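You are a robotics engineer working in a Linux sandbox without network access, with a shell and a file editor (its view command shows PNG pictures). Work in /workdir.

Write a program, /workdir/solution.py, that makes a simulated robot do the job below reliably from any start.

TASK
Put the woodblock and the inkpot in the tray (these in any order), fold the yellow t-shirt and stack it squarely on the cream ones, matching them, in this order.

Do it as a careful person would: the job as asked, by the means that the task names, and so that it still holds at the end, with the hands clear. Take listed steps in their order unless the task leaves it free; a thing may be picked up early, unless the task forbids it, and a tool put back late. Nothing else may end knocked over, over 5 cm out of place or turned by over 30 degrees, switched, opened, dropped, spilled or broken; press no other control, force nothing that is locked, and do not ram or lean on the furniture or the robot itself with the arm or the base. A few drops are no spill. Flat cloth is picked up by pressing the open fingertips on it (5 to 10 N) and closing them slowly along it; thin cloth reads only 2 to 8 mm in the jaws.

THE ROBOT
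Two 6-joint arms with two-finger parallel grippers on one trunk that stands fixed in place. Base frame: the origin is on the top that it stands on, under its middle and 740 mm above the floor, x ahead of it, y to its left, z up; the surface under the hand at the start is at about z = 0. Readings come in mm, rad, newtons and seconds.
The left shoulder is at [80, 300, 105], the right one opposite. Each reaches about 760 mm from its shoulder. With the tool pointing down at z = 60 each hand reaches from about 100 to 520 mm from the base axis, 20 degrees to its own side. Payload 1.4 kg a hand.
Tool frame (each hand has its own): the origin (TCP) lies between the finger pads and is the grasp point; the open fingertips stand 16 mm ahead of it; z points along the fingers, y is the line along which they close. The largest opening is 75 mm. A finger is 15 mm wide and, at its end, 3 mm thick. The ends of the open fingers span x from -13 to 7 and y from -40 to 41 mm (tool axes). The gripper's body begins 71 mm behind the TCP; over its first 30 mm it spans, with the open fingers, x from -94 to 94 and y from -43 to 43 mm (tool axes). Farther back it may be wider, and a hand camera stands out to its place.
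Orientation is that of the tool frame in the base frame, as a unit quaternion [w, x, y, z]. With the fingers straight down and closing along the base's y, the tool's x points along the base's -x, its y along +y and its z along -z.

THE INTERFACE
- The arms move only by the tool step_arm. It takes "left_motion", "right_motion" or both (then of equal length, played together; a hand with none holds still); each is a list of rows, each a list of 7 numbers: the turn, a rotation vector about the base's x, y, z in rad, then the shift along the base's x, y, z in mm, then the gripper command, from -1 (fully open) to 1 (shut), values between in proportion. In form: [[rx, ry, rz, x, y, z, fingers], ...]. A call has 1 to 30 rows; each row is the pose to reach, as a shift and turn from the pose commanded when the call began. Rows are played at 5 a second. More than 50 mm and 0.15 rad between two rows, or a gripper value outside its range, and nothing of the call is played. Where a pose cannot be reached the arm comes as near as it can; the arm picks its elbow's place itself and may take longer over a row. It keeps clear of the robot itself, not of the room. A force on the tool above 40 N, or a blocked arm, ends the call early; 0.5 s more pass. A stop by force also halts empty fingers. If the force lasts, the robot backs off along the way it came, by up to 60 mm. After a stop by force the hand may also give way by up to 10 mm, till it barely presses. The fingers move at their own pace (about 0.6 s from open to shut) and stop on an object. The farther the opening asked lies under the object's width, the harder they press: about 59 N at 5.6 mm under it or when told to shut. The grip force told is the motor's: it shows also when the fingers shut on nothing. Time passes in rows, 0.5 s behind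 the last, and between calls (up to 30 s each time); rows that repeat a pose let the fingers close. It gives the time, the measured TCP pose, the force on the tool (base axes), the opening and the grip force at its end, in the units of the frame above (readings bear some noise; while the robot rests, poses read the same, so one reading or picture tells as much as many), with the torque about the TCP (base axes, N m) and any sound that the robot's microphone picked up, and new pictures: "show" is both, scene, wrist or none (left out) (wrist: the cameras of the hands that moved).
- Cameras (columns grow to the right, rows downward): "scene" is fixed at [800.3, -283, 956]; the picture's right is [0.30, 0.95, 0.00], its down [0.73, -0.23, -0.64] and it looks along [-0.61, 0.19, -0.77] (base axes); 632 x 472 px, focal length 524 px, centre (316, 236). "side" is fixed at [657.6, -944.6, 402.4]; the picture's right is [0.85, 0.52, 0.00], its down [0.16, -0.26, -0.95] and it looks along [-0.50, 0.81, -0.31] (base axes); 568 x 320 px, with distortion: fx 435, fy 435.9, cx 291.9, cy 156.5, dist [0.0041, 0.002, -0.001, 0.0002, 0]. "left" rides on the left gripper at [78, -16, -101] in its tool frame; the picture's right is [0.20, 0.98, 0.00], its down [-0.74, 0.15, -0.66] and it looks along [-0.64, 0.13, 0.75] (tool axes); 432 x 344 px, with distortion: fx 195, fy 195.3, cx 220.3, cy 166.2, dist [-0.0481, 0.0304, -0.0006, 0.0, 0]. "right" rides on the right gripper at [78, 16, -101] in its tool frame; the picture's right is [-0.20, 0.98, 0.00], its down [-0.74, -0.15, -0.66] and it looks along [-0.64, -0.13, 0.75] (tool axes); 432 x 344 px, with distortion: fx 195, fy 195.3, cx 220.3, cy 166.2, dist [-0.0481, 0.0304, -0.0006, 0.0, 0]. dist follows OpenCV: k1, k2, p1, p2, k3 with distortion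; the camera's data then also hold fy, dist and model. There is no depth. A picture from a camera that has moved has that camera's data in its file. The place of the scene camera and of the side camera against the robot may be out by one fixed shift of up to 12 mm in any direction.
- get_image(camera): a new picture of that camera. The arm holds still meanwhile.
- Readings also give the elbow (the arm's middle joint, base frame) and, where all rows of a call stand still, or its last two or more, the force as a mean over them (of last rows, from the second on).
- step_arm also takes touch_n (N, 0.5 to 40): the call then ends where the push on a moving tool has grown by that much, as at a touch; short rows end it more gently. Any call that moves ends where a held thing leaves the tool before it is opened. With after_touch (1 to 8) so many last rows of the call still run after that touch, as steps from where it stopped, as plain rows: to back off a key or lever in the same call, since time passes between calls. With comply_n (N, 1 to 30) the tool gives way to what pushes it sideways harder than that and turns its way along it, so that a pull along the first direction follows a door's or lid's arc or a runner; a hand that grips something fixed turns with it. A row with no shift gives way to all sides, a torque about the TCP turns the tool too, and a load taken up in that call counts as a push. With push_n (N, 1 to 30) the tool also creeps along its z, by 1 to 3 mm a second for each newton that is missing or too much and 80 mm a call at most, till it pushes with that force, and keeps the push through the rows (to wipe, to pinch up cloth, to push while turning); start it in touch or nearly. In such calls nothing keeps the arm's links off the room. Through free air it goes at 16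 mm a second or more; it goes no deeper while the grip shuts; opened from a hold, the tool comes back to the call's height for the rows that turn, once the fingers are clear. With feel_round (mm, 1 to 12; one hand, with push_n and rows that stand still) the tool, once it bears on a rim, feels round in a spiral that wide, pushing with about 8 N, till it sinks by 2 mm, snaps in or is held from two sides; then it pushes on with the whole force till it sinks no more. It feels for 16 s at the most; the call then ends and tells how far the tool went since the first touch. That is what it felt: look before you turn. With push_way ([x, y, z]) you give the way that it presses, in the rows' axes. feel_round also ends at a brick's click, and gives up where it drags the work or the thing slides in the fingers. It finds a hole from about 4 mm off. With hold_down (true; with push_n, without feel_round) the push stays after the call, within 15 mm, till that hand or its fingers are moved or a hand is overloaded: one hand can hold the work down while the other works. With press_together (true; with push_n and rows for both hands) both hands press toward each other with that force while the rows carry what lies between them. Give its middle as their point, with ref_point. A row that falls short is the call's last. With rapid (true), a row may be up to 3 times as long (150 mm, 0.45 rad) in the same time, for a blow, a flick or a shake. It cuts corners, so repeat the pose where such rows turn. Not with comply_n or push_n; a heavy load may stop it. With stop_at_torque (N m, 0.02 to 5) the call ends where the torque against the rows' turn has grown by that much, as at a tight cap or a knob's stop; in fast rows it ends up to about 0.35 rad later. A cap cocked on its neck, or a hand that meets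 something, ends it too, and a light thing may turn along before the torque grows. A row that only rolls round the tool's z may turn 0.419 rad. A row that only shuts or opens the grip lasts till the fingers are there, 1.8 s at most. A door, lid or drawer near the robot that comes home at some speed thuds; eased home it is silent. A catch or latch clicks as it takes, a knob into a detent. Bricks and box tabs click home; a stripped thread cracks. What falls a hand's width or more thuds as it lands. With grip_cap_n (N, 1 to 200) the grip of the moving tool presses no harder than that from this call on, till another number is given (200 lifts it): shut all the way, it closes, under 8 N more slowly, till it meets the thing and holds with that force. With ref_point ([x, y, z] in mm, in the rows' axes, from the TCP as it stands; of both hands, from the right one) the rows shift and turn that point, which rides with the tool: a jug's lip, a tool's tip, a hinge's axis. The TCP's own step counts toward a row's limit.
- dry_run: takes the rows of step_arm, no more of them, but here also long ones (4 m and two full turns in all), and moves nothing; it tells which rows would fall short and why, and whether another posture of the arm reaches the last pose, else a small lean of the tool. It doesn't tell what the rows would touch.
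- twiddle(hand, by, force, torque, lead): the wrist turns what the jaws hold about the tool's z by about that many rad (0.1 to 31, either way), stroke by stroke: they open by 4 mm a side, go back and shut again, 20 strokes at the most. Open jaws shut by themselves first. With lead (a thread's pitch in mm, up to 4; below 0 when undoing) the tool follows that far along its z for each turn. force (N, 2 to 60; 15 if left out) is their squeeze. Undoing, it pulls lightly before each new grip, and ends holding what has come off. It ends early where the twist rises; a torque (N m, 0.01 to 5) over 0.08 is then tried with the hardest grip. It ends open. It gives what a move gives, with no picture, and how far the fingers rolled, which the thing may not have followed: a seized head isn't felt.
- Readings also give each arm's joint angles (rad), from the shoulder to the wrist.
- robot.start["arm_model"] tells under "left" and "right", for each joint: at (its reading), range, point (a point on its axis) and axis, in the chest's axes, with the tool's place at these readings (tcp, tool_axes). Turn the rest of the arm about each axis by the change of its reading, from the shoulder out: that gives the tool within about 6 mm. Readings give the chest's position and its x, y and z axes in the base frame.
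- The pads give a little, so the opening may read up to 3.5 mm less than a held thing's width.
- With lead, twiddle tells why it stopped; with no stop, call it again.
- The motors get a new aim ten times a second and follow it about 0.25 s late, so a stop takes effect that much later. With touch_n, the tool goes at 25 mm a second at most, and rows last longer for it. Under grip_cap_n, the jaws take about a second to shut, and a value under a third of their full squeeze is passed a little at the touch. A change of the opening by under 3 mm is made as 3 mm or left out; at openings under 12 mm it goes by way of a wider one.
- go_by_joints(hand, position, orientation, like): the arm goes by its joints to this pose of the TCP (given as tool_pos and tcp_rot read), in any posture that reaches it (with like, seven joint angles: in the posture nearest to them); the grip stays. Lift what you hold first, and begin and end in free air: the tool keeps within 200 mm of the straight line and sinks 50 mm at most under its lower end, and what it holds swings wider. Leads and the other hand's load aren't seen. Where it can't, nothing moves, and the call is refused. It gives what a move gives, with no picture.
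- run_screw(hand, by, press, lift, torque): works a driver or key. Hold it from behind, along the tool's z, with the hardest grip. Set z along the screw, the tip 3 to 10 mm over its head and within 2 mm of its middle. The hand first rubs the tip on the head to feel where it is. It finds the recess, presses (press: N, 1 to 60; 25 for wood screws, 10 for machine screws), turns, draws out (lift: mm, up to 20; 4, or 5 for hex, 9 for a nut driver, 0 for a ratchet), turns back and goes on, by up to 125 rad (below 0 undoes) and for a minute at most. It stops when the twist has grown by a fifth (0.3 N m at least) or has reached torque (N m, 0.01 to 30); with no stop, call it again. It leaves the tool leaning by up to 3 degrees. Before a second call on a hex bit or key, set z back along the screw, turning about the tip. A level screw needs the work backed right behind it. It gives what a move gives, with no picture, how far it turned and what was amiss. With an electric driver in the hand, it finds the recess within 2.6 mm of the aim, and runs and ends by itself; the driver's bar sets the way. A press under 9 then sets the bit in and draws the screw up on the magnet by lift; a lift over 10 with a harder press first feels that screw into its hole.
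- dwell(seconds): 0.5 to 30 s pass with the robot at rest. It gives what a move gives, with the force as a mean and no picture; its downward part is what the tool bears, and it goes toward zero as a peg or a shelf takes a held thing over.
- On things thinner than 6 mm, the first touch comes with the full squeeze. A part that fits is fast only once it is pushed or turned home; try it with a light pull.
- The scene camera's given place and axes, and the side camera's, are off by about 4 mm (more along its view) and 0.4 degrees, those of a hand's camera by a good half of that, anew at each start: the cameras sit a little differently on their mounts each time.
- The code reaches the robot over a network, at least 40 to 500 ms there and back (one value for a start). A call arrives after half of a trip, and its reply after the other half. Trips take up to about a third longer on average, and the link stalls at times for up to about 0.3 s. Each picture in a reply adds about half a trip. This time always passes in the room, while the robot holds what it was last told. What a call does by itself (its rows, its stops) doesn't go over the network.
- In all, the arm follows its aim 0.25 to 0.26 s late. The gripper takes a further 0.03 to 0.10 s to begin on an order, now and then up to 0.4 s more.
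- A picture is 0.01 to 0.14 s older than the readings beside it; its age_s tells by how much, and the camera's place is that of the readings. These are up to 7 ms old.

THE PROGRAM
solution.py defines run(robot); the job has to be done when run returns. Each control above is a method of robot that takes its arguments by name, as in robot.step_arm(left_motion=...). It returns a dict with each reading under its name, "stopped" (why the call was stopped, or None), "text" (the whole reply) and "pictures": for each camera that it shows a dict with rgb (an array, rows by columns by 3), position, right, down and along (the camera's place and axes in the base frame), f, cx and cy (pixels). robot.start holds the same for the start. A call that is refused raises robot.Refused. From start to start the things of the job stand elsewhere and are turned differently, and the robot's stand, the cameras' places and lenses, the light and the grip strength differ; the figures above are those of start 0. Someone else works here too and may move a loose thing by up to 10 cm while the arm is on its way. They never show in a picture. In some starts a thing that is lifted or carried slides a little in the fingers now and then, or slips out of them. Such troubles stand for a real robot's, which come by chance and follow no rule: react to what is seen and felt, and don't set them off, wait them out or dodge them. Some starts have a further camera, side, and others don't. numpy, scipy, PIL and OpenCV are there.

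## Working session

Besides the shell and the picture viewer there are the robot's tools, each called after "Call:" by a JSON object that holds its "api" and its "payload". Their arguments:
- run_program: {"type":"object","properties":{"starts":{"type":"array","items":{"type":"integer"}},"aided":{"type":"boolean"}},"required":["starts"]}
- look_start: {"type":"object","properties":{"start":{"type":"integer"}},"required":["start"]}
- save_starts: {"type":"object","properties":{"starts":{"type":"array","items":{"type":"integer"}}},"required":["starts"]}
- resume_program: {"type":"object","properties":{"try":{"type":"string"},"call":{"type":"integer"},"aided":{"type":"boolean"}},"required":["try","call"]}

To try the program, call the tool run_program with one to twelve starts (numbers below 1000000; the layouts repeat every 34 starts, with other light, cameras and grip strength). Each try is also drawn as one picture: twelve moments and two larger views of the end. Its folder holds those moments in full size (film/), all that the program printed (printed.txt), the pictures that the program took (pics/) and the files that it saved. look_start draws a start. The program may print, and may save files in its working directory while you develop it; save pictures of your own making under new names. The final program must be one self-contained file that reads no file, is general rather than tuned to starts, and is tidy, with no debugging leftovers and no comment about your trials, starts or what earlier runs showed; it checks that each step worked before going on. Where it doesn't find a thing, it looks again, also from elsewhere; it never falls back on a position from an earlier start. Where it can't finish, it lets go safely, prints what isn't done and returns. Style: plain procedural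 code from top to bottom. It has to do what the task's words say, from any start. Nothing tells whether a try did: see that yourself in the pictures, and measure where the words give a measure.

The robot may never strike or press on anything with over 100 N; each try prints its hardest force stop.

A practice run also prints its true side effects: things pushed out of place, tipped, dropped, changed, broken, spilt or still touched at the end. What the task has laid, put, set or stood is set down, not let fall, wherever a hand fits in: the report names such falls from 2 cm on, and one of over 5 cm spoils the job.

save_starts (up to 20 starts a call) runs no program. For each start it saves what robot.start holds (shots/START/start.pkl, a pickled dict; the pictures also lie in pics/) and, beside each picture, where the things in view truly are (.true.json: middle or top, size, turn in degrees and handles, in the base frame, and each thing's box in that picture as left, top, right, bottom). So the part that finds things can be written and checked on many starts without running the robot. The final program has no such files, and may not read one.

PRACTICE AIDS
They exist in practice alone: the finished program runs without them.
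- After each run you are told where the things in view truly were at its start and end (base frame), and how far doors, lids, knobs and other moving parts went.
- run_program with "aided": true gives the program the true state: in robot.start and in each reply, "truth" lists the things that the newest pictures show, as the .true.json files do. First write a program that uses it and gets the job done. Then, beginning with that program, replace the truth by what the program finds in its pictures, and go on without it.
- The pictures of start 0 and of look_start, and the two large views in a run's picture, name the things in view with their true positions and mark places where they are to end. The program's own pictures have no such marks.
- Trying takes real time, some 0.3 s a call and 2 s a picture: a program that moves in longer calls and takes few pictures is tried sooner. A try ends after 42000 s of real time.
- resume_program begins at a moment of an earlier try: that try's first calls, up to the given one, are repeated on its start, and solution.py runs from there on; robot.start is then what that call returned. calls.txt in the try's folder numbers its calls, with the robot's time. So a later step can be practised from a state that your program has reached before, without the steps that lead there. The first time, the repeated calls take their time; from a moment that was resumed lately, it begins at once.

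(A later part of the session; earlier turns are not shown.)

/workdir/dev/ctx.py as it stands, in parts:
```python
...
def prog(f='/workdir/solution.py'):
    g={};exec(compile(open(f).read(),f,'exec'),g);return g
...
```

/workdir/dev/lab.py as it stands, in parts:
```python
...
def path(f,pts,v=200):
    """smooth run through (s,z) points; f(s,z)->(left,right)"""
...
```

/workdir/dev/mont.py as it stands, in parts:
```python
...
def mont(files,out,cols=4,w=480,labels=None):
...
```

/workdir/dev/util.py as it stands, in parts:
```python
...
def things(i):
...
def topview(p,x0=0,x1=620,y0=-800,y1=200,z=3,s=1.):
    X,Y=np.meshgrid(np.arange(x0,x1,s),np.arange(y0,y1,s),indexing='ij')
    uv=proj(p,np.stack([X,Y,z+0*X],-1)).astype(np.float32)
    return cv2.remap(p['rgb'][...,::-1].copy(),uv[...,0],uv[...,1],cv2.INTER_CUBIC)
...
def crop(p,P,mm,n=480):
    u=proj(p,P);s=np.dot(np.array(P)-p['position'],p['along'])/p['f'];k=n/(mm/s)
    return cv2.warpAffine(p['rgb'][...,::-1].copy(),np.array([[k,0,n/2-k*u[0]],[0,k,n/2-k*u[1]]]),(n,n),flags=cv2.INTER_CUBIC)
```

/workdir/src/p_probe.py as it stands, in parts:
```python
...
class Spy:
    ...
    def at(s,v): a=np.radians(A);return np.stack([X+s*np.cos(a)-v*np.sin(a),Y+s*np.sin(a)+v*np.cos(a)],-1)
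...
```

Call:
{"api": "run_program", "payload": {"starts": [19,15,13,1,3,18,26,25,6,17,24,9], "aided": true}}

```text
start 19: the program ran to its end; ended at 141 s after 53 calls; force stops 0; side effects: none; picture: runs/006_start19/film.png
truly, at the start (base frame, mm): woodblock middle [524.0, 440.0, 10.0], turned -121.0 degrees; tray top [218.0, 206.0, 10.0], turned 85.0 degrees; inkpot middle [429.0, 446.0, 20.0], turned -101.0 degrees; yellow t-shirt middle [312.0, -372.0, 32.0], its own corners (two of the hem, then the upper outer ends) [[391.0, -367.0, 1.0], [319.0, -376.0, 1.0], [262.0, -274.0, 1.0], [368.0, -449.0, 1.0]], the middle of its top edge [228.0, -351.0, 5.0], 21% lying open; purple block middle [400.0, 805.0, 12.0], turned -178.0 degrees; address label middle [265.0, 865.0, 75.0], turned 90.0 degrees; label feeder middle [239.0, 865.0, 38.0], turned 90.0 degrees; tray middle [218.0, 206.0, 17.0], turned 85.0 degrees; stock board middle [347.0, 194.0, 3.0], turned 85.0 degrees; folded cream t-shirt middle [410.0, 190.0, 37.0], turned 85.0 degrees; folded cream t-shirt middle [403.0, 194.0, 16.0], turned 84.0 degrees
truly, at the end (base frame, mm): woodblock middle [221.0, 248.0, 20.0], turned 173.0 degrees; tray top [218.0, 206.0, 10.0], turned 85.0 degrees; inkpot middle [218.0, 167.0, 30.0], turned -128.0 degrees; yellow t-shirt middle [423.0, 207.0, 62.0], its own corners (two of the hem, then the upper outer ends) [[360.0, 243.0, 49.0], [329.0, 166.0, 64.0], [479.0, 321.0, 1.0], [500.0, 199.0, 49.0]], the middle of its top edge [352.0, 186.0, 93.0], 25% lying open; folded cream t-shirt middle [410.0, 191.0, 37.0], turned 85.0 degrees; folded cream t-shirt middle [403.0, 194.0, 16.0], turned 84.0 degrees; stock board middle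 [347.0, 194.0, 3.0], turned 85.0 degrees; tray middle [218.0, 206.0, 17.0], turned 85.0 degrees
truly, parts that move: door lever turns from 0 (shut) to 40 (open) degrees: -0 at the start, -0 to -0 on the way, -0 at the end
me 19 A 0 2 8 108 220 7 16 200
cuff_pinch 3 3.8
collar 1.1 [ 227.1 -177.7   -7.1] guess [-1.1  2.4]
shoulder_pinch 13 2.9 2.2
fold_pinch 8 2.6 2.9
side_pinch 4 2.6 5.3
end [[124.0, -26.0], [56.0, 171.0], [-127.0, -31.0], [-61.0, -88.0], [-57.0, -9.0]] 108.0

start 15: the program ran to its end; ended at 90 s after 44 calls; force stops 0; side effects: none; picture: runs/006_start15/film.png
truly, at the start (base frame, mm): woodblock middle [483.0, 276.0, 10.0], turned -99.0 degrees; tray top [200.0, 47.0, 10.0], turned 103.0 degrees; inkpot middle [351.0, 307.0, 20.0], turned -83.0 degrees; yellow t-shirt middle [324.0, -491.0, 32.0], its own corners (two of the hem, then the upper outer ends) [[402.0, -480.0, 1.0], [331.0, -494.0, 1.0], [267.0, -396.0, 1.0], [384.0, -563.0, 1.0]], the middle of its top edge [239.0, -475.0, 5.0], 21% lying open; folded cream t-shirt middle [388.0, 93.0, 37.0], turned 104.0 degrees; folded cream t-shirt middle [380.0, 85.0, 16.0], turned 102.0 degrees; stock board middle [326.0, 77.0, 3.0], turned 103.0 degrees; tray middle [200.0, 47.0, 17.0], turned 103.0 degrees; purple block middle [350.0, 655.0, 12.0], turned -178.0 degrees
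truly, at the end (base frame, mm): woodblock middle [190.0, 82.0, 20.0], turned -166.0 degrees; tray top [200.0, 48.0, 10.0], turned 103.0 degrees; inkpot middle [208.0, 6.0, 30.0], turned -72.0 degrees; yellow t-shirt middle [399.0, 107.0, 65.0], its own corners (two of the hem, then the upper outer ends) [[348.0, 121.0, 51.0], [321.0, 82.0, 52.0], [402.0, 177.0, 51.0], [384.0, 159.0, 49.0]], the middle of its top edge [293.0, 77.0, 53.0], 25% lying open; folded cream t-shirt middle [388.0, 95.0, 37.0], turned 104.0 degrees; folded cream t-shirt middle [380.0, 86.0, 16.0], turned 103.0 degrees; stock board middle [327.0, 78.0, 3.0], turned 103.0 degrees; tray middle [200.0, 48.0, 17.0], turned 103.0 degrees
me 15 A 1 0 14 108 220 10 16 200
cuff_pinch 3 3.8
collar 1.1 [ 2.070e+02 -2.631e+02 -1.000e-01] guess [9.  1.1]
shoulder_pinch 4 2.7 1.9
side_pinch 5 2.7 4.2
end [[106.0, -68.0], [78.0, 108.0], [-100.0, 68.0], [-97.0, -67.0], [-96.0, 7.0]] 104.0

start 13: the program ran to its end; ended at 107 s after 44 calls; force stops 0; side effects: none; picture: runs/006_start13/film.png
truly, at the start (base frame, mm): woodblock middle [413.0, 340.0, 10.0], turned -105.0 degrees; tray top [188.0, 64.0, 10.0], turned 89.0 degrees; inkpot middle [325.0, 303.0, 20.0], turned -126.0 degrees; yellow t-shirt middle [320.0, -493.0, 32.0], its own corners (two of the hem, then the upper outer ends) [[398.0, -508.0, 1.0], [325.0, -499.0, 1.0], [296.0, -385.0, 1.0], [354.0, -581.0, 1.0]], the middle of its top edge [244.0, -451.0, 5.0], 20% lying open; folded cream t-shirt middle [382.0, 62.0, 37.0], turned 89.0 degrees; folded cream t-shirt middle [374.0, 62.0, 16.0], turned 88.0 degrees; stock board middle [318.0, 61.0, 3.0], turned 89.0 degrees; tray middle [188.0, 64.0,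 17.0], turned 89.0 degrees; purple block middle [350.0, 655.0, 12.0], turned -178.0 degrees
truly, at the end (base frame, mm): woodblock middle [189.0, 99.0, 20.0], turned 180.0 degrees; tray top [188.0, 64.0, 10.0], turned 89.0 degrees; inkpot middle [187.0, 19.0, 30.0], turned -128.0 degrees; yellow t-shirt middle [446.0, 51.0, 62.0], its own corners (two of the hem, then the upper outer ends) [[442.0, 99.0, 49.0], [486.0, 48.0, 55.0], [450.0, 152.0, 48.0], [494.0, 74.0, 44.0]], the middle of its top edge [320.0, 35.0, 49.0], 29% lying open; folded cream t-shirt middle [382.0, 62.0, 37.0], turned 89.0 degrees; folded cream t-shirt middle [374.0, 62.0, 16.0], turned 88.0 degrees; stock board middle [318.0, 61.0, 3.0], turned 89.0 degrees; tray middle [188.0, 64.0, 17.0], turned 89.0 degrees
me 13 A 0 2 4 98 150 7 16 200
cuff_pinch 2 3.6
collar 1.1 [ 205.7 -306.7   -5.5] guess [22.3  8.2]
shoulder_pinch 8 2.9 2.4
side_pinch 7 3.6 3.8
end [[145.0, -99.0], [85.0, 111.0], [-62.0, 72.0], [-70.0, -78.0], [-62.0, -28.0]] 103.0

start 1: the program ran to its end; ended at 95 s after 44 calls; force stops 0; side effects: none; picture: runs/006_start1/film.png
truly, at the start (base frame, mm): woodblock middle [525.0, 487.0, 10.0], turned -99.0 degrees; tray top [247.0, 291.0, 10.0], turned 71.0 degrees; inkpot middle [369.0, 470.0, 20.0], turned -79.0 degrees; yellow t-shirt middle [354.0, -316.0, 32.0], its own corners (two of the hem, then the upper outer ends) [[433.0, -307.0, 1.0], [361.0, -319.0, 1.0], [300.0, -219.0, 1.0], [413.0, -390.0, 1.0]], the middle of its top edge [270.0, -297.0, 5.0], 20% lying open; address label middle [265.0, 915.0, 75.0], turned 90.0 degrees; purple block middle [400.0, 855.0, 12.0], turned -178.0 degrees; label feeder middle [239.0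, 915.0, 38.0], turned 90.0 degrees; tray middle [247.0, 291.0, 17.0], turned 71.0 degrees; stock board middle [370.0, 249.0, 3.0], turned 71.0 degrees; folded cream t-shirt middle [431.0, 231.0, 37.0], turned 72.0 degrees; folded cream t-shirt middle [425.0, 232.0, 16.0], turned 71.0 degrees
truly, at the end (base frame, mm): woodblock middle [260.0, 328.0, 20.0], turned 162.0 degrees; tray top [247.0, 291.0, 10.0], turned 71.0 degrees; inkpot middle [234.0, 256.0, 30.0], turned -127.0 degrees; yellow t-shirt middle [433.0, 239.0, 67.0], its own corners (two of the hem, then the upper outer ends) [[332.0, 244.0, 63.0], [348.0, 216.0, 49.0], [399.0, 218.0, 52.0], [458.0, 238.0, 77.0]], the middle of its top edge [345.0, 267.0, 72.0], 22% lying open; folded cream t-shirt middle [431.0, 231.0, 37.0], turned 72.0 degrees; folded cream t-shirt middle [425.0, 232.0, 16.0], turned 71.0 degrees; stock board middle [370.0, 249.0, 3.0], turned 71.0 degrees; tray middle [247.0, 291.0, 17.0], turned 71.0 degrees
truly, parts that move: door lever turns from 0 (shut) to 40 (open) degrees: -0 at the start, -0 to -0 on the way, -0 at the end
me 1 A 1 2 8 108 220 10 16 200
cuff_pinch 2 3.6
collar 1.3 [ 220.5 -151.6    5.8] guess [ 4.5 -6. ]
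shoulder_pinch 8 3.0 2.3
side_pinch 4 3.0 4.3
end [[91.0, 70.0], [-103.0, 84.0], [-106.0, -56.0], [87.0, -74.0], [-93.0, 8.0]] 102.0

start 3: the program ran to its end; ended at 52 s after 25 calls; force stops 0; side effects: none; picture: runs/006_start3/film.png
truly, at the start (base frame, mm): woodblock middle [469.0, 236.0, 10.0], turned -113.0 degrees; tray top [239.0, 18.0, 10.0], turned 80.0 degrees; inkpot middle [377.0, 233.0, 20.0], turned -76.0 degrees; yellow t-shirt middle [362.0, -516.0, 32.0], its own corners (two of the hem, then the upper outer ends) [[441.0, -526.0, 1.0], [368.0, -521.0, 1.0], [332.0, -409.0, 1.0], [402.0, -601.0, 1.0]], the middle of its top edge [284.0, -478.0, 5.0], 21% lying open; folded cream t-shirt middle [430.0, -12.0, 37.0], turned 81.0 degrees; folded cream t-shirt middle [423.0, -6.0, 16.0], turned 80.0 degrees; stock board middle [367.0, -4.0, 3.0], turned 80.0 degrees; purple block middle [400.0, 605.0, 12.0], turned -178.0 degrees; tray middle [239.0, 18.0, 17.0], turned 80.0 degrees; address label middle [265.0, 665.0, 75.0], turned 90.0 degrees; label feeder middle [239.0, 665.0, 38.0], turned 90.0 degrees
truly, at the end (base frame, mm): woodblock middle [249.0, 65.0, 20.0], turned 170.0 degrees; tray top [239.0, 18.0, 10.0], turned 80.0 degrees; inkpot middle [236.0, -11.0, 30.0], turned -74.0 degrees; yellow t-shirt middle [340.0, -346.0, 19.0], its own corners (two of the hem, then the upper outer ends) [[428.0, -436.0, 2.0], [337.0, -384.0, 8.0], [269.0, -133.0, 1.0], [353.0, -566.0, 2.0]], the middle of its top edge [252.0, -333.0, 2.0], 37% lying open; tray middle [239.0, 18.0, 17.0], turned 80.0 degrees; stock board middle [367.0, -4.0, 3.0], turned 80.0 degrees; folded cream t-shirt middle [430.0, -12.0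, 37.0], turned 81.0 degrees; folded cream t-shirt middle [423.0, -6.0, 16.0], turned 80.0 degrees
me 3 C 1 0 8 108 220 7 26 200
cuff_pinch 7 4.3
collar 3.3 [ 423.7 -390.4 -174.4] guess [-165.7   58. ]
TROUBLE Trouble('no collar') 587

start 18: the program ran to its end; ended at 116 s after 53 calls; force stops 0; side effects: none; picture: runs/006_start18/film.png
truly, at the start (base frame, mm): woodblock middle [479.0, 284.0, 10.0], turned -85.0 degrees; tray top [182.0, 49.0, 10.0], turned 98.0 degrees; inkpot middle [379.0, 313.0, 20.0], turned -102.0 degrees; yellow t-shirt middle [323.0, -510.0, 32.0], its own corners (two of the hem, then the upper outer ends) [[401.0, -499.0, 1.0], [330.0, -513.0, 1.0], [266.0, -415.0, 1.0], [383.0, -582.0, 1.0]], the middle of its top edge [238.0, -493.0, 5.0], 21% lying open; folded cream t-shirt middle [373.0, 79.0, 37.0], turned 99.0 degrees; folded cream t-shirt middle [364.0, 70.0, 16.0], turned 97.0 degrees; stock board middle [311.0, 68.0, 3.0], turned 98.0 degrees; tray middle [182.0, 49.0, 17.0], turned 98.0 degrees; purple block middle [350.0, 655.0, 12.0], turned -178.0 degrees
truly, at the end (base frame, mm): woodblock middle [176.0, 88.0, 20.0], turned 11.0 degrees; inkpot middle [186.0, 12.0, 30.0], turned -98.0 degrees; yellow t-shirt middle [379.0, 100.0, 61.0], its own corners (two of the hem, then the upper outer ends) [[294.0, 71.0, 49.0], [261.0, 144.0, 47.0], [393.0, 207.0, 1.0], [391.0, 148.0, 49.0]], the middle of its top edge [278.0, 54.0, 51.0], 29% lying open; folded cream t-shirt middle [373.0, 79.0, 37.0], turned 99.0 degrees; folded cream t-shirt middle [364.0, 71.0, 16.0], turned 97.0 degrees; stock board middle [311.0, 68.0, 3.0], turned 98.0 degrees; tray middle [182.0, 49.0, 17.0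], turned 98.0 degrees
truly, parts that move: door lever turns from 0 (shut) to 40 (open) degrees: -0 at the start, -0 to -0 on the way, -0 at the end
me 18 A 0 2 14 98 220 10 26 200
cuff_pinch 7 5.7
collar 1.2 [ 213.  -273.6   -5.6] guess [13.  -2.8]
shoulder_pinch 3 3.0 2.2
fold_pinch 7 3.5 2.4
side_pinch 3 4.3 4.9
end [[92.0, -66.0], [99.0, 126.0], [-105.0, 108.0], [-99.0, -74.0], [-98.0, -10.0]] 96.0

start 26: the program ran to its end; ended at 93 s after 42 calls; force stops 0; side effects: none; picture: runs/006_start26/film.png
truly, at the start (base frame, mm): woodblock middle [473.0, 271.0, 10.0], turned -121.0 degrees; tray top [194.0, 71.0, 10.0], turned 86.0 degrees; inkpot middle [348.0, 332.0, 20.0], turned -77.0 degrees; yellow t-shirt middle [285.0, -526.0, 32.0], its own corners (two of the hem, then the upper outer ends) [[364.0, -532.0, 1.0], [291.0, -530.0, 1.0], [249.0, -421.0, 1.0], [329.0, -609.0, 1.0]], the middle of its top edge [205.0, -493.0, 5.0], 21% lying open; folded cream t-shirt middle [387.0, 58.0, 37.0], turned 86.0 degrees; folded cream t-shirt middle [380.0, 61.0, 16.0], turned 85.0 degrees; stock board middle [324.0, 61.0, 3.0], turned 86.0 degrees; tray middle [194.0, 71.0, 17.0], turned 86.0 degrees; purple block middle [350.0, 655.0, 12.0], turned -178.0 degrees
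truly, at the end (base frame, mm): woodblock middle [203.0, 111.0, 20.0], turned 173.0 degrees; tray top [194.0, 71.0, 10.0], turned 86.0 degrees; inkpot middle [195.0, 35.0, 30.0], turned -87.0 degrees; yellow t-shirt middle [361.0, -259.0, 14.0], its own corners (two of the hem, then the upper outer ends) [[330.0, -250.0, 2.0], [393.0, -153.0, 2.0], [266.0, -97.0, 3.0], [422.0, -441.0, 1.0]], the middle of its top edge [265.0, -300.0, 2.0], 42% lying open; folded cream t-shirt middle [387.0, 58.0, 37.0], turned 86.0 degrees; folded cream t-shirt middle [380.0, 61.0, 16.0], turned 85.0 degrees; stock board middle [324.0, 61.0, 3.0], turned 86.0 degrees; tray middle [194.0, 71.0, 17.0], turned 86.0 degrees
truly, parts that move: door lever turns from 0 (shut) to 40 (open) degrees: -0 at the start, -0 to -0 on the way, -0 at the end
me 26 C 1 2 4 108 150 7 16 140
cuff_pinch 3 3.8
collar 1.4 [ 197.8 -276.4   -8.4] guess [ 9.3 14.3]
shoulder_pinch 3 4.0 2.2
fold_pinch 8 0.0 2.6
fold_pinch 3 0.0 2.2
TROUBLE Trouble('fold') 611

start 25: the program ran to its end; ended at 120 s after 48 calls; force stops 0; side effects: shirt is still touched; picture: runs/006_start25/film.png
truly, at the start (base frame, mm): woodblock middle [405.0, 220.0, 10.0], turned -78.0 degrees; tray top [205.0, -13.0, 10.0], turned 95.0 degrees; inkpot middle [309.0, 199.0, 20.0], turned -72.0 degrees; yellow t-shirt middle [300.0, -613.0, 32.0], its own corners (two of the hem, then the upper outer ends) [[379.0, -615.0, 1.0], [307.0, -617.0, 1.0], [259.0, -510.0, 1.0], [348.0, -694.0, 1.0]], the middle of its top edge [219.0, -583.0, 5.0], 20% lying open; purple block middle [350.0, 555.0, 12.0], turned -178.0 degrees; folded cream t-shirt middle [398.0, 7.0, 37.0], turned 96.0 degrees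; folded cream t-shirt middle [389.0, 1.0, 16.0], turned 94.0 degrees; stock board middle [335.0, -1.0, 3.0], turned 95.0 degrees; tray middle [205.0, -13.0, 17.0], turned 95.0 degrees; address label middle [215.0, 615.0, 75.0], turned 90.0 degrees; label feeder middle [189.0, 615.0, 38.0], turned 90.0 degrees
truly, at the end (base frame, mm): woodblock middle [198.0, 22.0, 20.0], turned 5.0 degrees; yellow t-shirt middle [358.0, -310.0, 14.0], its own corners (two of the hem, then the upper outer ends) [[321.0, -339.0, 2.0], [377.0, -240.0, 10.0], [280.0, -157.0, 7.0], [420.0, -463.0, 1.0]], the middle of its top edge [257.0, -361.0, 2.0], 41% lying open; folded cream t-shirt middle [389.0, 0.0, 16.0], turned 95.0 degrees; folded cream t-shirt middle [398.0, 7.0, 37.0], turned 96.0 degrees; stock board middle [335.0, -1.0, 3.0], turned 95.0 degrees; tray middle [205.0, -13.0, 17.0], turned 95.0 degrees
me 25 C 1 0 8 108 220 10 16 140
STOP woodblock_carry stopped in row 5 (left hand): the held thing left the tool; the commanded pose is now the measured one []
woodblock lost [396.0, 208.0, 10.0]
cuff_pinch 3 4.1
collar 1.6 [ 217.8 -332.2   -5.9] guess [-7.8  3.8]
shoulder_pinch 8 2.3 3.0
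fold_pinch 13 0.0 2.8
fold_pinch 3 0.0 2.8
TROUBLE Trouble('fold') 611

start 6: the program ran to its end; ended at 54 s after 27 calls; force stops 0; side effects: none; picture: runs/006_start6/film.png
truly, at the start (base frame, mm): woodblock middle [462.0, 216.0, 10.0], turned -93.0 degrees; tray top [172.0, 13.0, 10.0], turned 78.0 degrees; inkpot middle [306.0, 204.0, 20.0], turned -97.0 degrees; yellow t-shirt middle [183.0, -599.0, 32.0], its own corners (two of the hem, then the upper outer ends) [[258.0, -624.0, 1.0], [187.0, -605.0, 1.0], [175.0, -488.0, 1.0], [204.0, -691.0, 1.0]], the middle of its top edge [114.0, -546.0, 5.0], 21% lying open; purple block middle [350.0, 555.0, 12.0], turned -178.0 degrees; folded cream t-shirt middle [362.0, -27.0, 37.0], turned 78.0 degrees; folded cream t-shirt middle [355.0, -22.0, 16.0], turned 77.0 degrees; stock board middle [299.0, -15.0, 3.0], turned 78.0 degrees; address label middle [215.0, 615.0, 75.0], turned 90.0 degrees; tray middle [172.0, 13.0, 17.0], turned 78.0 degrees; label feeder middle [189.0, 615.0, 38.0], turned 90.0 degrees
truly, at the end (base frame, mm): woodblock middle [174.0, 43.0, 20.0], turned -12.0 degrees; tray top [172.0, 13.0, 10.0], turned 78.0 degrees; inkpot middle [157.0, -34.0, 30.0], turned -105.0 degrees; yellow t-shirt middle [273.0, -377.0, 17.0], its own corners (two of the hem, then the upper outer ends) [[307.0, -543.0, 6.0], [259.0, -430.0, 8.0], [270.0, -146.0, 2.0], [183.0, -580.0, 2.0]], the middle of its top edge [207.0, -324.0, 2.0], 38% lying open; tray middle [172.0, 13.0, 17.0], turned 78.0 degrees; stock board middle [299.0, -15.0, 3.0], turned 78.0 degrees; folded cream t-shirt middle [362.0, -27.0, 37.0], turned 78.0 degrees; folded cream t-shirt middle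 [355.0, -22.0, 16.0], turned 77.0 degrees; purple block middle [350.0, 555.0, 12.0], turned -178.0 degrees; address label middle [215.0, 615.0, 75.0], turned 90.0 degrees
me 6 C 1 2 8 98 220 7 16 140
inkpot moved
inkpot moved
cuff_pinch 3 4.1
collar 2.6 [ 354.2 -458.1  168.8] guess [-141.3  133. ]
TROUBLE Trouble('no collar') 587

start 17: the program ran to its end; ended at 92 s after 42 calls; force stops 0; side effects: shirt pile is still touched; shirt is still touched; picture: runs/006_start17/film.png
truly, at the start (base frame, mm): woodblock middle [423.0, 232.0, 10.0], turned -113.0 degrees; tray top [160.0, -8.0, 10.0], turned 91.0 degrees; inkpot middle [297.0, 261.0, 20.0], turned -77.0 degrees; yellow t-shirt middle [195.0, -592.0, 32.0], its own corners (two of the hem, then the upper outer ends) [[272.0, -612.0, 1.0], [200.0, -598.0, 1.0], [179.0, -483.0, 1.0], [223.0, -682.0, 1.0]], the middle of its top edge [123.0, -544.0, 5.0], 21% lying open; folded cream t-shirt middle [353.0, -2.0, 37.0], turned 92.0 degrees; folded cream t-shirt middle [344.0, -4.0, 16.0], turned 90.0 degrees; stock board middle [290.0, -5.0, 3.0], turned 91.0 degrees; purple block middle [300.0, 605.0, 12.0], turned -178.0 degrees; tray middle [160.0, -8.0, 17.0], turned 91.0 degrees; address label middle [165.0, 665.0, 75.0], turned 90.0 degrees
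truly, at the end (base frame, mm): woodblock middle [156.0, 26.0, 20.0], turned -178.0 degrees; tray top [160.0, -8.0, 10.0], turned 91.0 degrees; inkpot middle [158.0, -52.0, 30.0], turned -66.0 degrees; yellow t-shirt middle [357.0, -312.0, 14.0], its own corners (two of the hem, then the upper outer ends) [[352.0, -262.0, 2.0], [442.0, -202.0, 7.0], [307.0, -165.0, 11.0], [425.0, -527.0, 1.0]], the middle of its top edge [315.0, -369.0, 2.0], 44% lying open; folded cream t-shirt middle [345.0, -4.0, 16.0], turned 90.0 degrees; folded cream t-shirt middle [353.0, -2.0, 37.0], turned 92.0 degrees; stock board middle [290.0, -5.0, 3.0], turned 91.0 degrees; tray middle [160.0, -8.0, 17.0], turned 91.0 degrees; fine gouge middle [121.0, -190.0, -300.0], turned -180.0 degrees
me 17 C 1 2 14 108 220 10 16 140
cuff_pinch 3 4.3
collar 2.3 [ 195.3 -311.1  -26.4] guess [2.3 3.8]
shoulder_pinch 4 4.6 3.0
fold_pinch 3 0.0 2.6
fold_pinch 8 0.0 2.3
TROUBLE Trouble('fold') 611

start 24: the program ran to its end; ended at 51 s after 25 calls; force stops 0; side effects: none; picture: runs/006_start24/film.png
truly, at the start (base frame, mm): woodblock middle [450.0, 298.0, 10.0], turned -78.0 degrees; tray top [212.0, 78.0, 10.0], turned 96.0 degrees; inkpot middle [345.0, 315.0, 20.0], turned -99.0 degrees; yellow t-shirt middle [197.0, -521.0, 32.0], its own corners (two of the hem, then the upper outer ends) [[275.0, -529.0, 1.0], [203.0, -526.0, 1.0], [164.0, -415.0, 1.0], [238.0, -606.0, 1.0]], the middle of its top edge [118.0, -485.0, 5.0], 20% lying open; folded cream t-shirt middle [404.0, 100.0, 37.0], turned 97.0 degrees; folded cream t-shirt middle [395.0, 94.0, 16.0], turned 95.0 degrees; stock board middle [341.0, 92.0, 3.0], turned 96.0 degrees; tray middle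 [212.0, 78.0, 17.0], turned 96.0 degrees; purple block middle [350.0, 655.0, 12.0], turned -178.0 degrees
truly, at the end (base frame, mm): woodblock middle [207.0, 117.0, 20.0], turned 6.0 degrees; tray top [212.0, 78.0, 10.0], turned 96.0 degrees; inkpot middle [216.0, 43.0, 30.0], turned -96.0 degrees; yellow t-shirt middle [292.0, -267.0, 17.0], its own corners (two of the hem, then the upper outer ends) [[329.0, -410.0, 8.0], [260.0, -297.0, 12.0], [269.0, -49.0, 8.0], [205.0, -468.0, 2.0]], the middle of its top edge [241.0, -214.0, 2.0], 36% lying open; tray middle [212.0, 78.0, 17.0], turned 96.0 degrees; stock board middle [341.0, 92.0, 3.0], turned 96.0 degrees; folded cream t-shirt middle [404.0, 100.0, 37.0], turned 97.0 degrees; folded cream t-shirt middle [395.0, 94.0, 16.0], turned 95.0 degrees
me 24 A 1 0 4 108 150 7 26 140
cuff_pinch 8 7.2
collar 3.4 [ 370.2 -333.6  171.4] guess [-123.3  118.7]
TROUBLE Trouble('no collar') 587

start 9: the program ran to its end; ended at 44 s after 25 calls; force stops 0; side effects: none; picture: runs/006_start9/film.png
truly, at the start (base frame, mm): woodblock middle [424.0, 279.0, 10.0], turned -105.0 degrees; tray top [147.0, 53.0, 10.0], turned 97.0 degrees; inkpot middle [286.0, 262.0, 20.0], turned -96.0 degrees; yellow t-shirt middle [160.0, -522.0, 32.0], its own corners (two of the hem, then the upper outer ends) [[235.0, -546.0, 1.0], [165.0, -528.0, 1.0], [150.0, -412.0, 1.0], [182.0, -613.0, 1.0]], the middle of its top edge [90.0, -470.0, 5.0], 20% lying open; folded cream t-shirt middle [339.0, 78.0, 37.0], turned 97.0 degrees; folded cream t-shirt middle [330.0, 71.0, 16.0], turned 96.0 degrees; stock board middle [276.0, 68.0, 3.0], turned 97.0 degrees; purple block middle [300.0, 605.0,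 12.0], turned -178.0 degrees; tray middle [147.0, 53.0, 17.0], turned 97.0 degrees; address label middle [165.0, 665.0, 75.0], turned 90.0 degrees
truly, at the end (base frame, mm): woodblock middle [151.0, 100.0, 20.0], turned -173.0 degrees; tray top [147.0, 53.0, 10.0], turned 97.0 degrees; inkpot middle [161.0, 21.0, 30.0], turned -80.0 degrees; yellow t-shirt middle [331.0, -177.0, 27.0], its own corners (two of the hem, then the upper outer ends) [[366.0, -186.0, 2.0], [347.0, -193.0, 16.0], [268.0, -65.0, 1.0], [465.0, -291.0, 4.0]], the middle of its top edge [342.0, -217.0, 3.0], 25% lying open; folded cream t-shirt middle [339.0, 78.0, 37.0], turned 97.0 degrees; stock board middle [276.0, 68.0, 3.0], turned 97.0 degrees; folded cream t-shirt middle [330.0, 71.0, 16.0], turned 96.0 degrees; tray middle [147.0, 53.0, 17.0], turned 97.0 degrees; purple block middle [300.0, 605.0, 12.0], turned -178.0 degrees
me 9 A 1 2 8 98 220 10 26 140
cuff_pinch 2 4.2
collar 3.0 [237.8 -42.7 -48.9] guess [ 100.3 -169.8]
TROUBLE Trouble('no collar') 587
```

```bash
cd /workdir; python3 - <<'E'
import sys;sys.path.insert(0,'dev');from ctx import *
g=prog();ims=[];labs=[]
for i in [19,15,13,1,18]:
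    e=at(g,6,i,'look2',0);c=util.yel(e)['neck'];ims.append(util.topview(g['now']['pictures']['scene'],c[0]-90,c[0]+300,c[1]-240,c[1]+240,4,1.4));labs.append('%d drag'%i)
    e=at(g,6,i,'hang',0);p=g['now']['pictures']['scene'];P=(g['tip_of']('left')+g['tip_of']('right'))/2;ims.append(util.crop(p,P-[0,0,200],640,340)[30:310]);labs.append('hang')
    e=at(g,6,i,'look3',0);c=util.yel(e)['centre'];ims.append(util.topview(g['now']['pictures']['scene'],c[0]-200,c[0]+190,c[1]-240,c[1]+240,4,1.4));labs.append('half')
    e=at(g,6,i,'look4',0);c=util.things(i)['cream1']['centre'];ims.append(util.topview(g['now']['pictures']['scene'],c[0]-170,c[0]+170,c[1]-210,c[1]+210,60,1.2));labs.append('end')
mont(ims,'pics/m.png',4,340,labs)
E
```

```text
(no output)
```

View /workdir/pics/m.png

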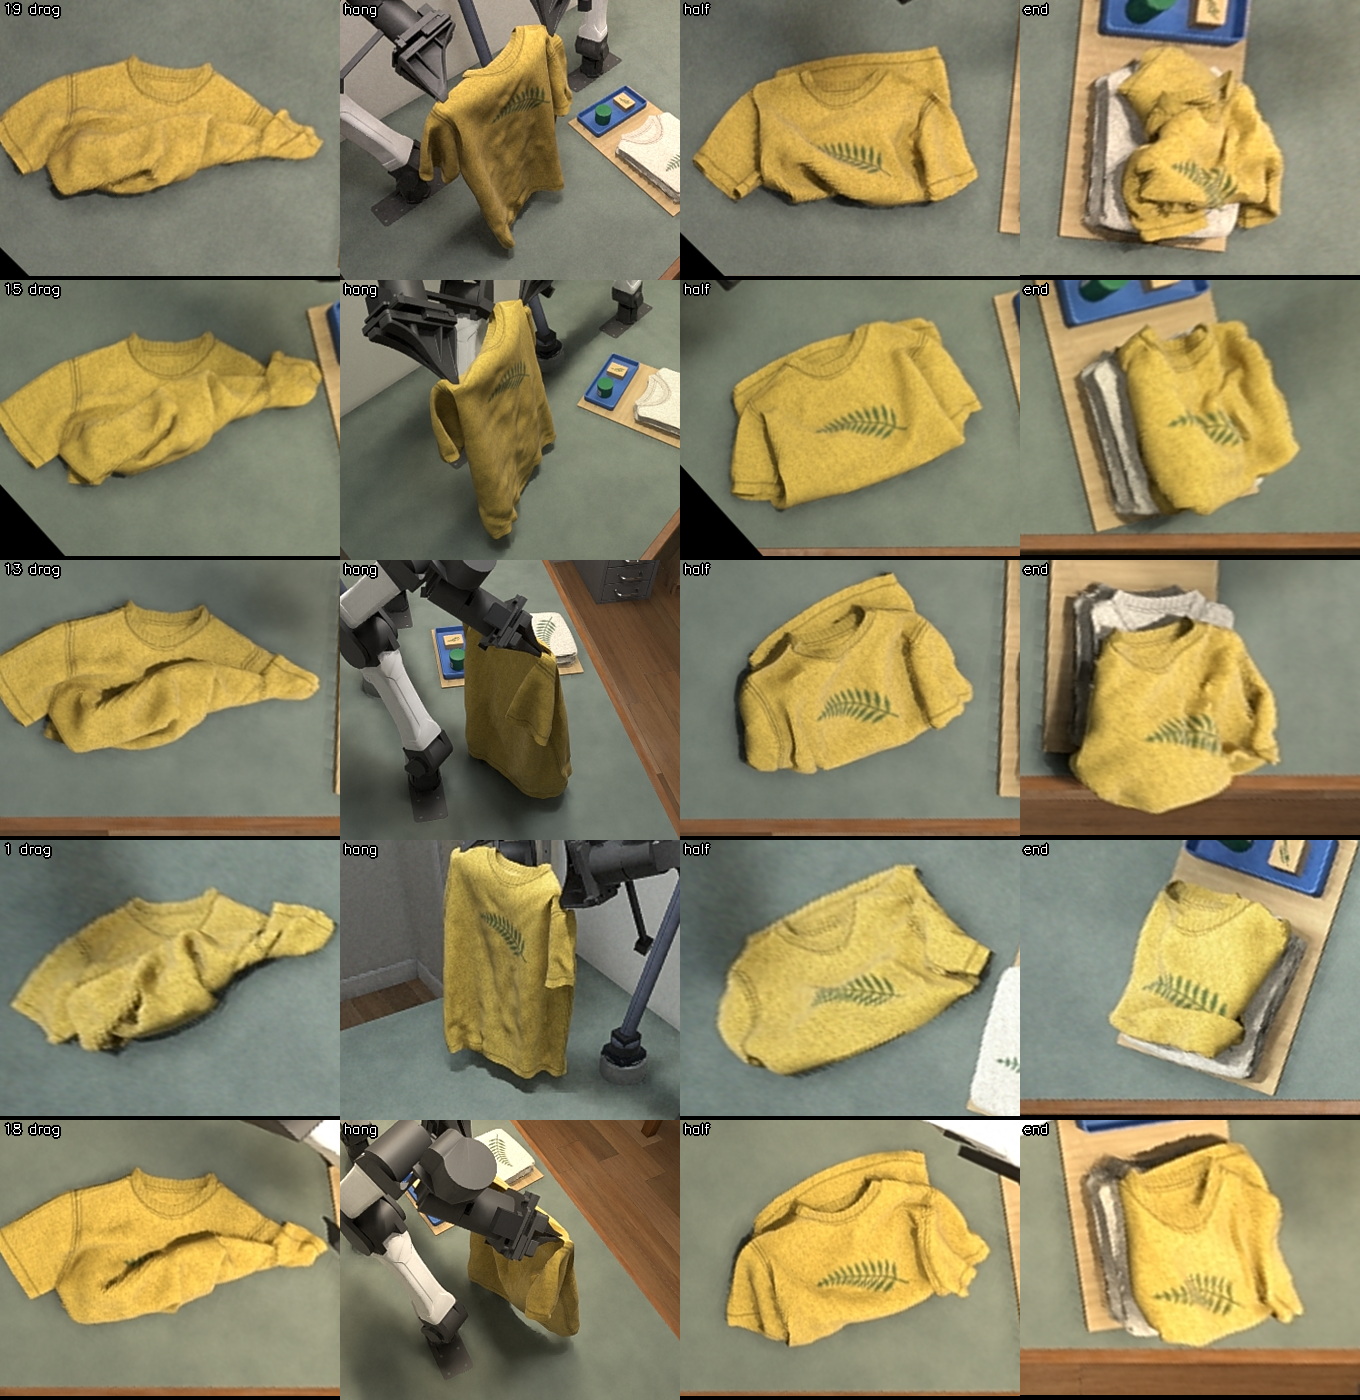

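```bash
cd /workdir; python3 - <<'E'
import sys;sys.path.insert(0,'dev');from ctx import *
g=prog();ims=[];labs=[]
for i in [15,1,18]:
    L=util.log(6,i);print(i,[(e['tag'],list(e['r']['cams'])) for e in L if 'side' in e['r']['cams']])
    c=np.array(util.things(i)['cream1']['centre'])
    for t,cam in(('side_pinch','left'),('side_pinch','right')):
        e=at(g,6,i,t,0);ims.append(g['now']['pictures'][cam]['rgb'][...,::-1].copy());labs.append('%d %s %s'%(i,t,cam))
    e=at(g,6,i,'hang2',0);p=g['now']['pictures']['scene'];P=(g['tip_of']('left')+g['tip_of']('right'))/2;ims.append(util.crop(p,P-[0,0,180],520,340)[20:320]);labs.append('hang2')
    e=at(g,6,i,'final',0);p=g['now']['pictures']['scene'];ims.append(util.crop(p,c+[0,0,40],420,340)[20:320]);labs.append('final')
    e=at(g,6,i,'look4',0);p=g['now']['pictures']['scene'];ims.append(util.crop(p,c+[0,0,20],340,340)[20:320]);labs.append('end')
    e=at(g,6,i,'look5',0);ims.append(g['now']['pictures']['left']['rgb'][...,::-1].copy());labs.append('wrist')
    for t in('hang2','look4'):
        e=at(g,6,i,t,-1);p=g['now']['pictures'].get('side')
        ims.append(util.crop(p,c+[0,0,20 if t=='look4' else 190],340 if t=='look4' else 520,340)[20:320] if p else 0*ims[-1]);labs.append('side '+t)
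mont(ims,'pics/m.png',4,320,labs)
E
```

```text
15 [('start', ['scene', 'right', 'left', 'side']), ('hang', ['side']), ('look3', ['side']), ('hang2', ['side']), ('look4', ['side'])]
1 [('start', ['scene', 'right', 'left', 'side']), ('hang', ['side']), ('look3', ['side']), ('hang2', ['side']), ('look4', ['side'])]
18 [('start', ['scene', 'right', 'left', 'side']), ('hang', ['side']), ('look3', ['side']), ('refold_hang', ['side']), ('look3', ['side']), ('hang2', ['side']), ('look4', ['side'])]
```

View /workdir/pics/m.png

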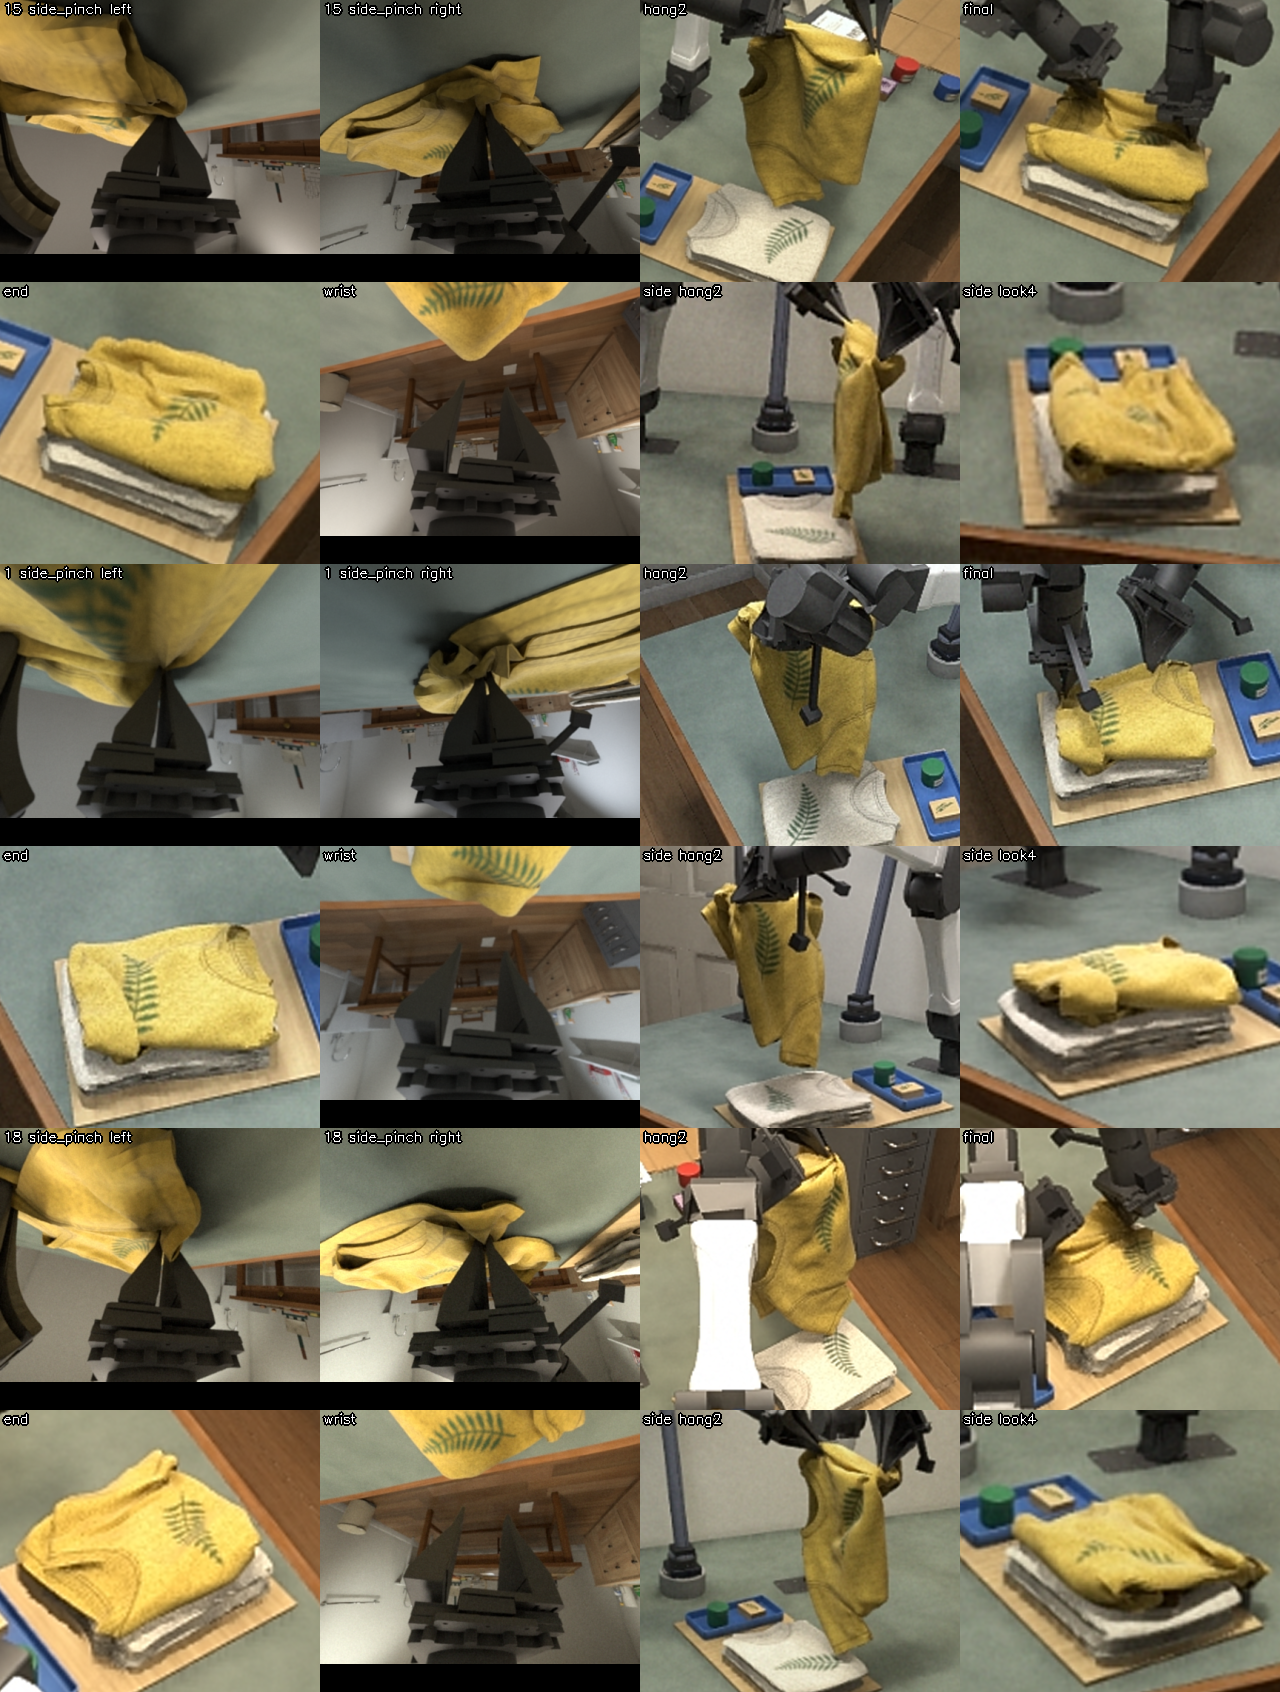

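```bash
cd /workdir; python3 - <<'E'
import sys;sys.path.insert(0,'dev');from ctx import *
np.set_printoptions(precision=0,suppress=True,linewidth=200)
g=prog();ims=[];labs=[]
for i in [19,15,13,1,18,26,25,17]:
    L=util.log(6,i);N={}
    for e in L:
        for n in e.get('notes',[]):
            if isinstance(n[0],str): N.setdefault(n[0],[]).append(n[1:])
    O=N['O'][0][0];O2=N['O2'][0][0];h=N['hang'][0];hf=N['half far'][0]
    print(i,'O',O,'O2-O',g['in_frame'](O,O2),'tipz',[t[0][2] for t in h[0]],'hang hem',[[*g['in_frame'](O,c).round().astype(int).tolist(),int(c[2])] for c in h[1][:2]])
    print('    far',hf[0],'near',hf[2],'hem,cuffs,neck',np.array(hf[4]).astype(int).tolist(),'top',hf[5])
for i in (26,25,17):
    for t,cam in(('look3','scene'),('fold_hover','left'),('fold_down','left'),('fold_pinch','left')):
        e=at(g,6,i,t,0);p=g['now']['pictures'][cam]
        if cam=='scene': c=util.yel(e)['centre'];ims.append(util.topview(p,c[0]-200,c[0]+190,c[1]-240,c[1]+240,4,1.4))
        else: ims.append(p['rgb'][...,::-1].copy());print(i,t,g['tip_of']('left'),np.array(g['attitude_of']('left')),e['r']['left_force'],end=';')
        labs.append('%d %s'%(i,t))
    print()
mont(ims,'pics/m.png',4,320,labs)
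seen=set()
for i in [19,15,13,1,3,18,26,25,6,17,24,9]:
    for e in util.log(6,i):
        if e['tag']=='dry':
            n=e['notes'][0];t=e['r']['text'];import re
            if n[1:4] in seen: continue
            seen.add(n[1:4]);m=re.search(r'\(row (\d+): ([^;]*)',t);k=int(m[1])-1 if m else None;print(n[1:4],(int(n[4][k]),round(n[5][k],1),m[2][:34]) if m else 'ok')
E
```

```text
19 O [ 310. -160.    0.] O2-O [ 8. -2.] tipz [410.0, 429.0] hang hem [[6, -88, 36], [-77, 79, 42]]
    far [138. 152. 150. 162. 156.] near [-10. -32. -44. -48. -52.] hem,cuffs,neck [[-9, -72], [-30, 95], [108, 196], [89, -202], [-15, 0]] top 51.0
15 O [ 270. -300.   20.] O2-O [ 3. -4.] tipz [412.0, 429.0] hang hem [[-45, -161, 70], [-17, 114, 36]]
    far [174. 180. 186. 184. 178.] near [-20. -26. -28. -26. -18.] hem,cuffs,neck [[-14, -141], [-7, 148], [122, 164], [108, -190], [-18, 8]] top 39.0
13 O [ 270. -300.   20.] O2-O [-1. -2.] tipz [399.0, 425.0] hang hem [[6, -137, 47], [-39, 76, 14]]
    far [152. 172. 174. 172. 168.] near [-16. -34. -48. -54. -54.] hem,cuffs,neck [[5, -97], [-40, 74], [122, 168], [105, -105], [-17, 5]] top 42.0
1 O [ 250. -100.   20.] O2-O [ 4. -5.] tipz [418.0, 430.0] hang hem [[6, -102, 56], [-63, 125, 44]]
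    far [168. 174. 174. 170. 160.] near [-30. -32. -40. -42. -42.] hem,cuffs,neck [[8, -111], [-40, 126], [106, 158], [107, -154], [-22, 3]] top 40.0
18 O [ 260. -290.   15.] O2-O [ 3. -2.] tipz [411.0, 428.0] hang hem [[-8, -158, 74], [-45, 86, 26]]
    far [172. 178. 172. 170. 166.] near [-16. -34. -48. -50. -46.] hem,cuffs,neck [[19, -112], [-42, 117], [110, 188], [108, -185], [-9, 7]] top 55.0
26 O [ 270. -300.   15.] O2-O [ 5. -0.] tipz [412.0, 431.0] hang hem [[-41, -19, 93], [-76, 89, 207]]
    far [158. 186. 188. 212. 196.] near [  2. -16.  -6. -16.  10.] hem,cuffs,neck [[65, 34], [157, 117], [40, 198], [103, -169], [-10, 3]] top 49.0
25 O [ 280. -350.   15.] O2-O [ 1. -2.] tipz [396.0, 426.0] hang hem [[-1, -38, 65], [-65, 91, 169]]
    far [148. 176. 176. 188. 154.] near [-14. -32. -16. -30. -10.] hem,cuffs,neck [[42, 2], [133, 92], [50, 188], [104, -142], [-25, -1]] top 57.0
17 O [ 270. -350.   10.] O2-O [ 3. -0.] tipz [403.0, 431.0] hang hem [[-36, 17, 103], [-90, 79, 236]]
    far [168. 182. 186. 220. 196.] near [-14. -14.  -2.   2. -14.] hem,cuffs,neck [[92, 73], [191, 118], [64, 177], [99, -198], [37, -26]] top 52.0
26 fold_hover [ 431. -134.   30.] [-76.  34.  -0.] [0.5, -0.8, -0.5];26 fold_down [ 435. -142.   17.] [-76.  36.   0.] [-1.4, 1.2, 0.0];26 fold_pinch [ 438. -144.    9.] [-76.  37.   2.] [-1.0, 0.7, 6.2];
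25 fold_hover [ 405. -191.   31.] [-64.  34.  -0.] [2.8, -4.4, 1.2];25 fold_down [ 407. -197.   15.] [-64.  36.   0.] [-0.7, 1.6, 1.6];25 fold_pinch [ 408. -202.   11.] [-64.  39.   0.] [-1.9, 0.3, 11.0];
17 fold_hover [ 447. -197.   27.] [-65.  39.  -1.] [3.8, -3.2, -0.4];17 fold_down [ 449. -201.   24.] [-66.  41.   0.] [-1.3, 1.4, 3.0];17 fold_pinch [ 450. -202.   23.] [-66.  42.   1.] [0.3, 0.4, 7.8];
(-30, 0, 0) (155, 16.9, "the arm would meet the robot's bod")
(-30, -10, 0) (135, 13.2, "the arm would meet the robot's bod")
(-30, -20, 0) (110, 11.6, "the arm would meet the robot's bod")
(-60, 0, 0) (155, 16.9, "the arm would meet the robot's bod")
(-60, -10, 0) (135, 13.2, "the arm would meet the robot's bod")
(-60, -20, 0) (110, 11.6, "the arm would meet the robot's bod")
(-30, -30, 0) ok
(-30, -40, 0) ok
(-30, 10, 0) (185, 12.7, "the arm would meet the robot's bod")
(-60, -30, 0) ok
(-60, -40, 0) ok
(-60, 10, 0) (180, 15.5, "the arm would meet the robot's bod")
(-30, 0, 80) (115, 13.2, "the arm would meet the robot's bod")
(-30, 0, -80) (120, 10.5, "the arm would meet the robot's bod")
(-30, -20, 30) (115, 5.5, "the arm would meet the robot's bod")
(-60, 0, 80) (130, 5.4, "the arm would meet the robot's bod")
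(-60, 0, -80) (145, 0.6, "the arm would meet the robot's bod")
(-60, -20, 30) (120, 3.4, "the arm would meet the robot's bod")
```

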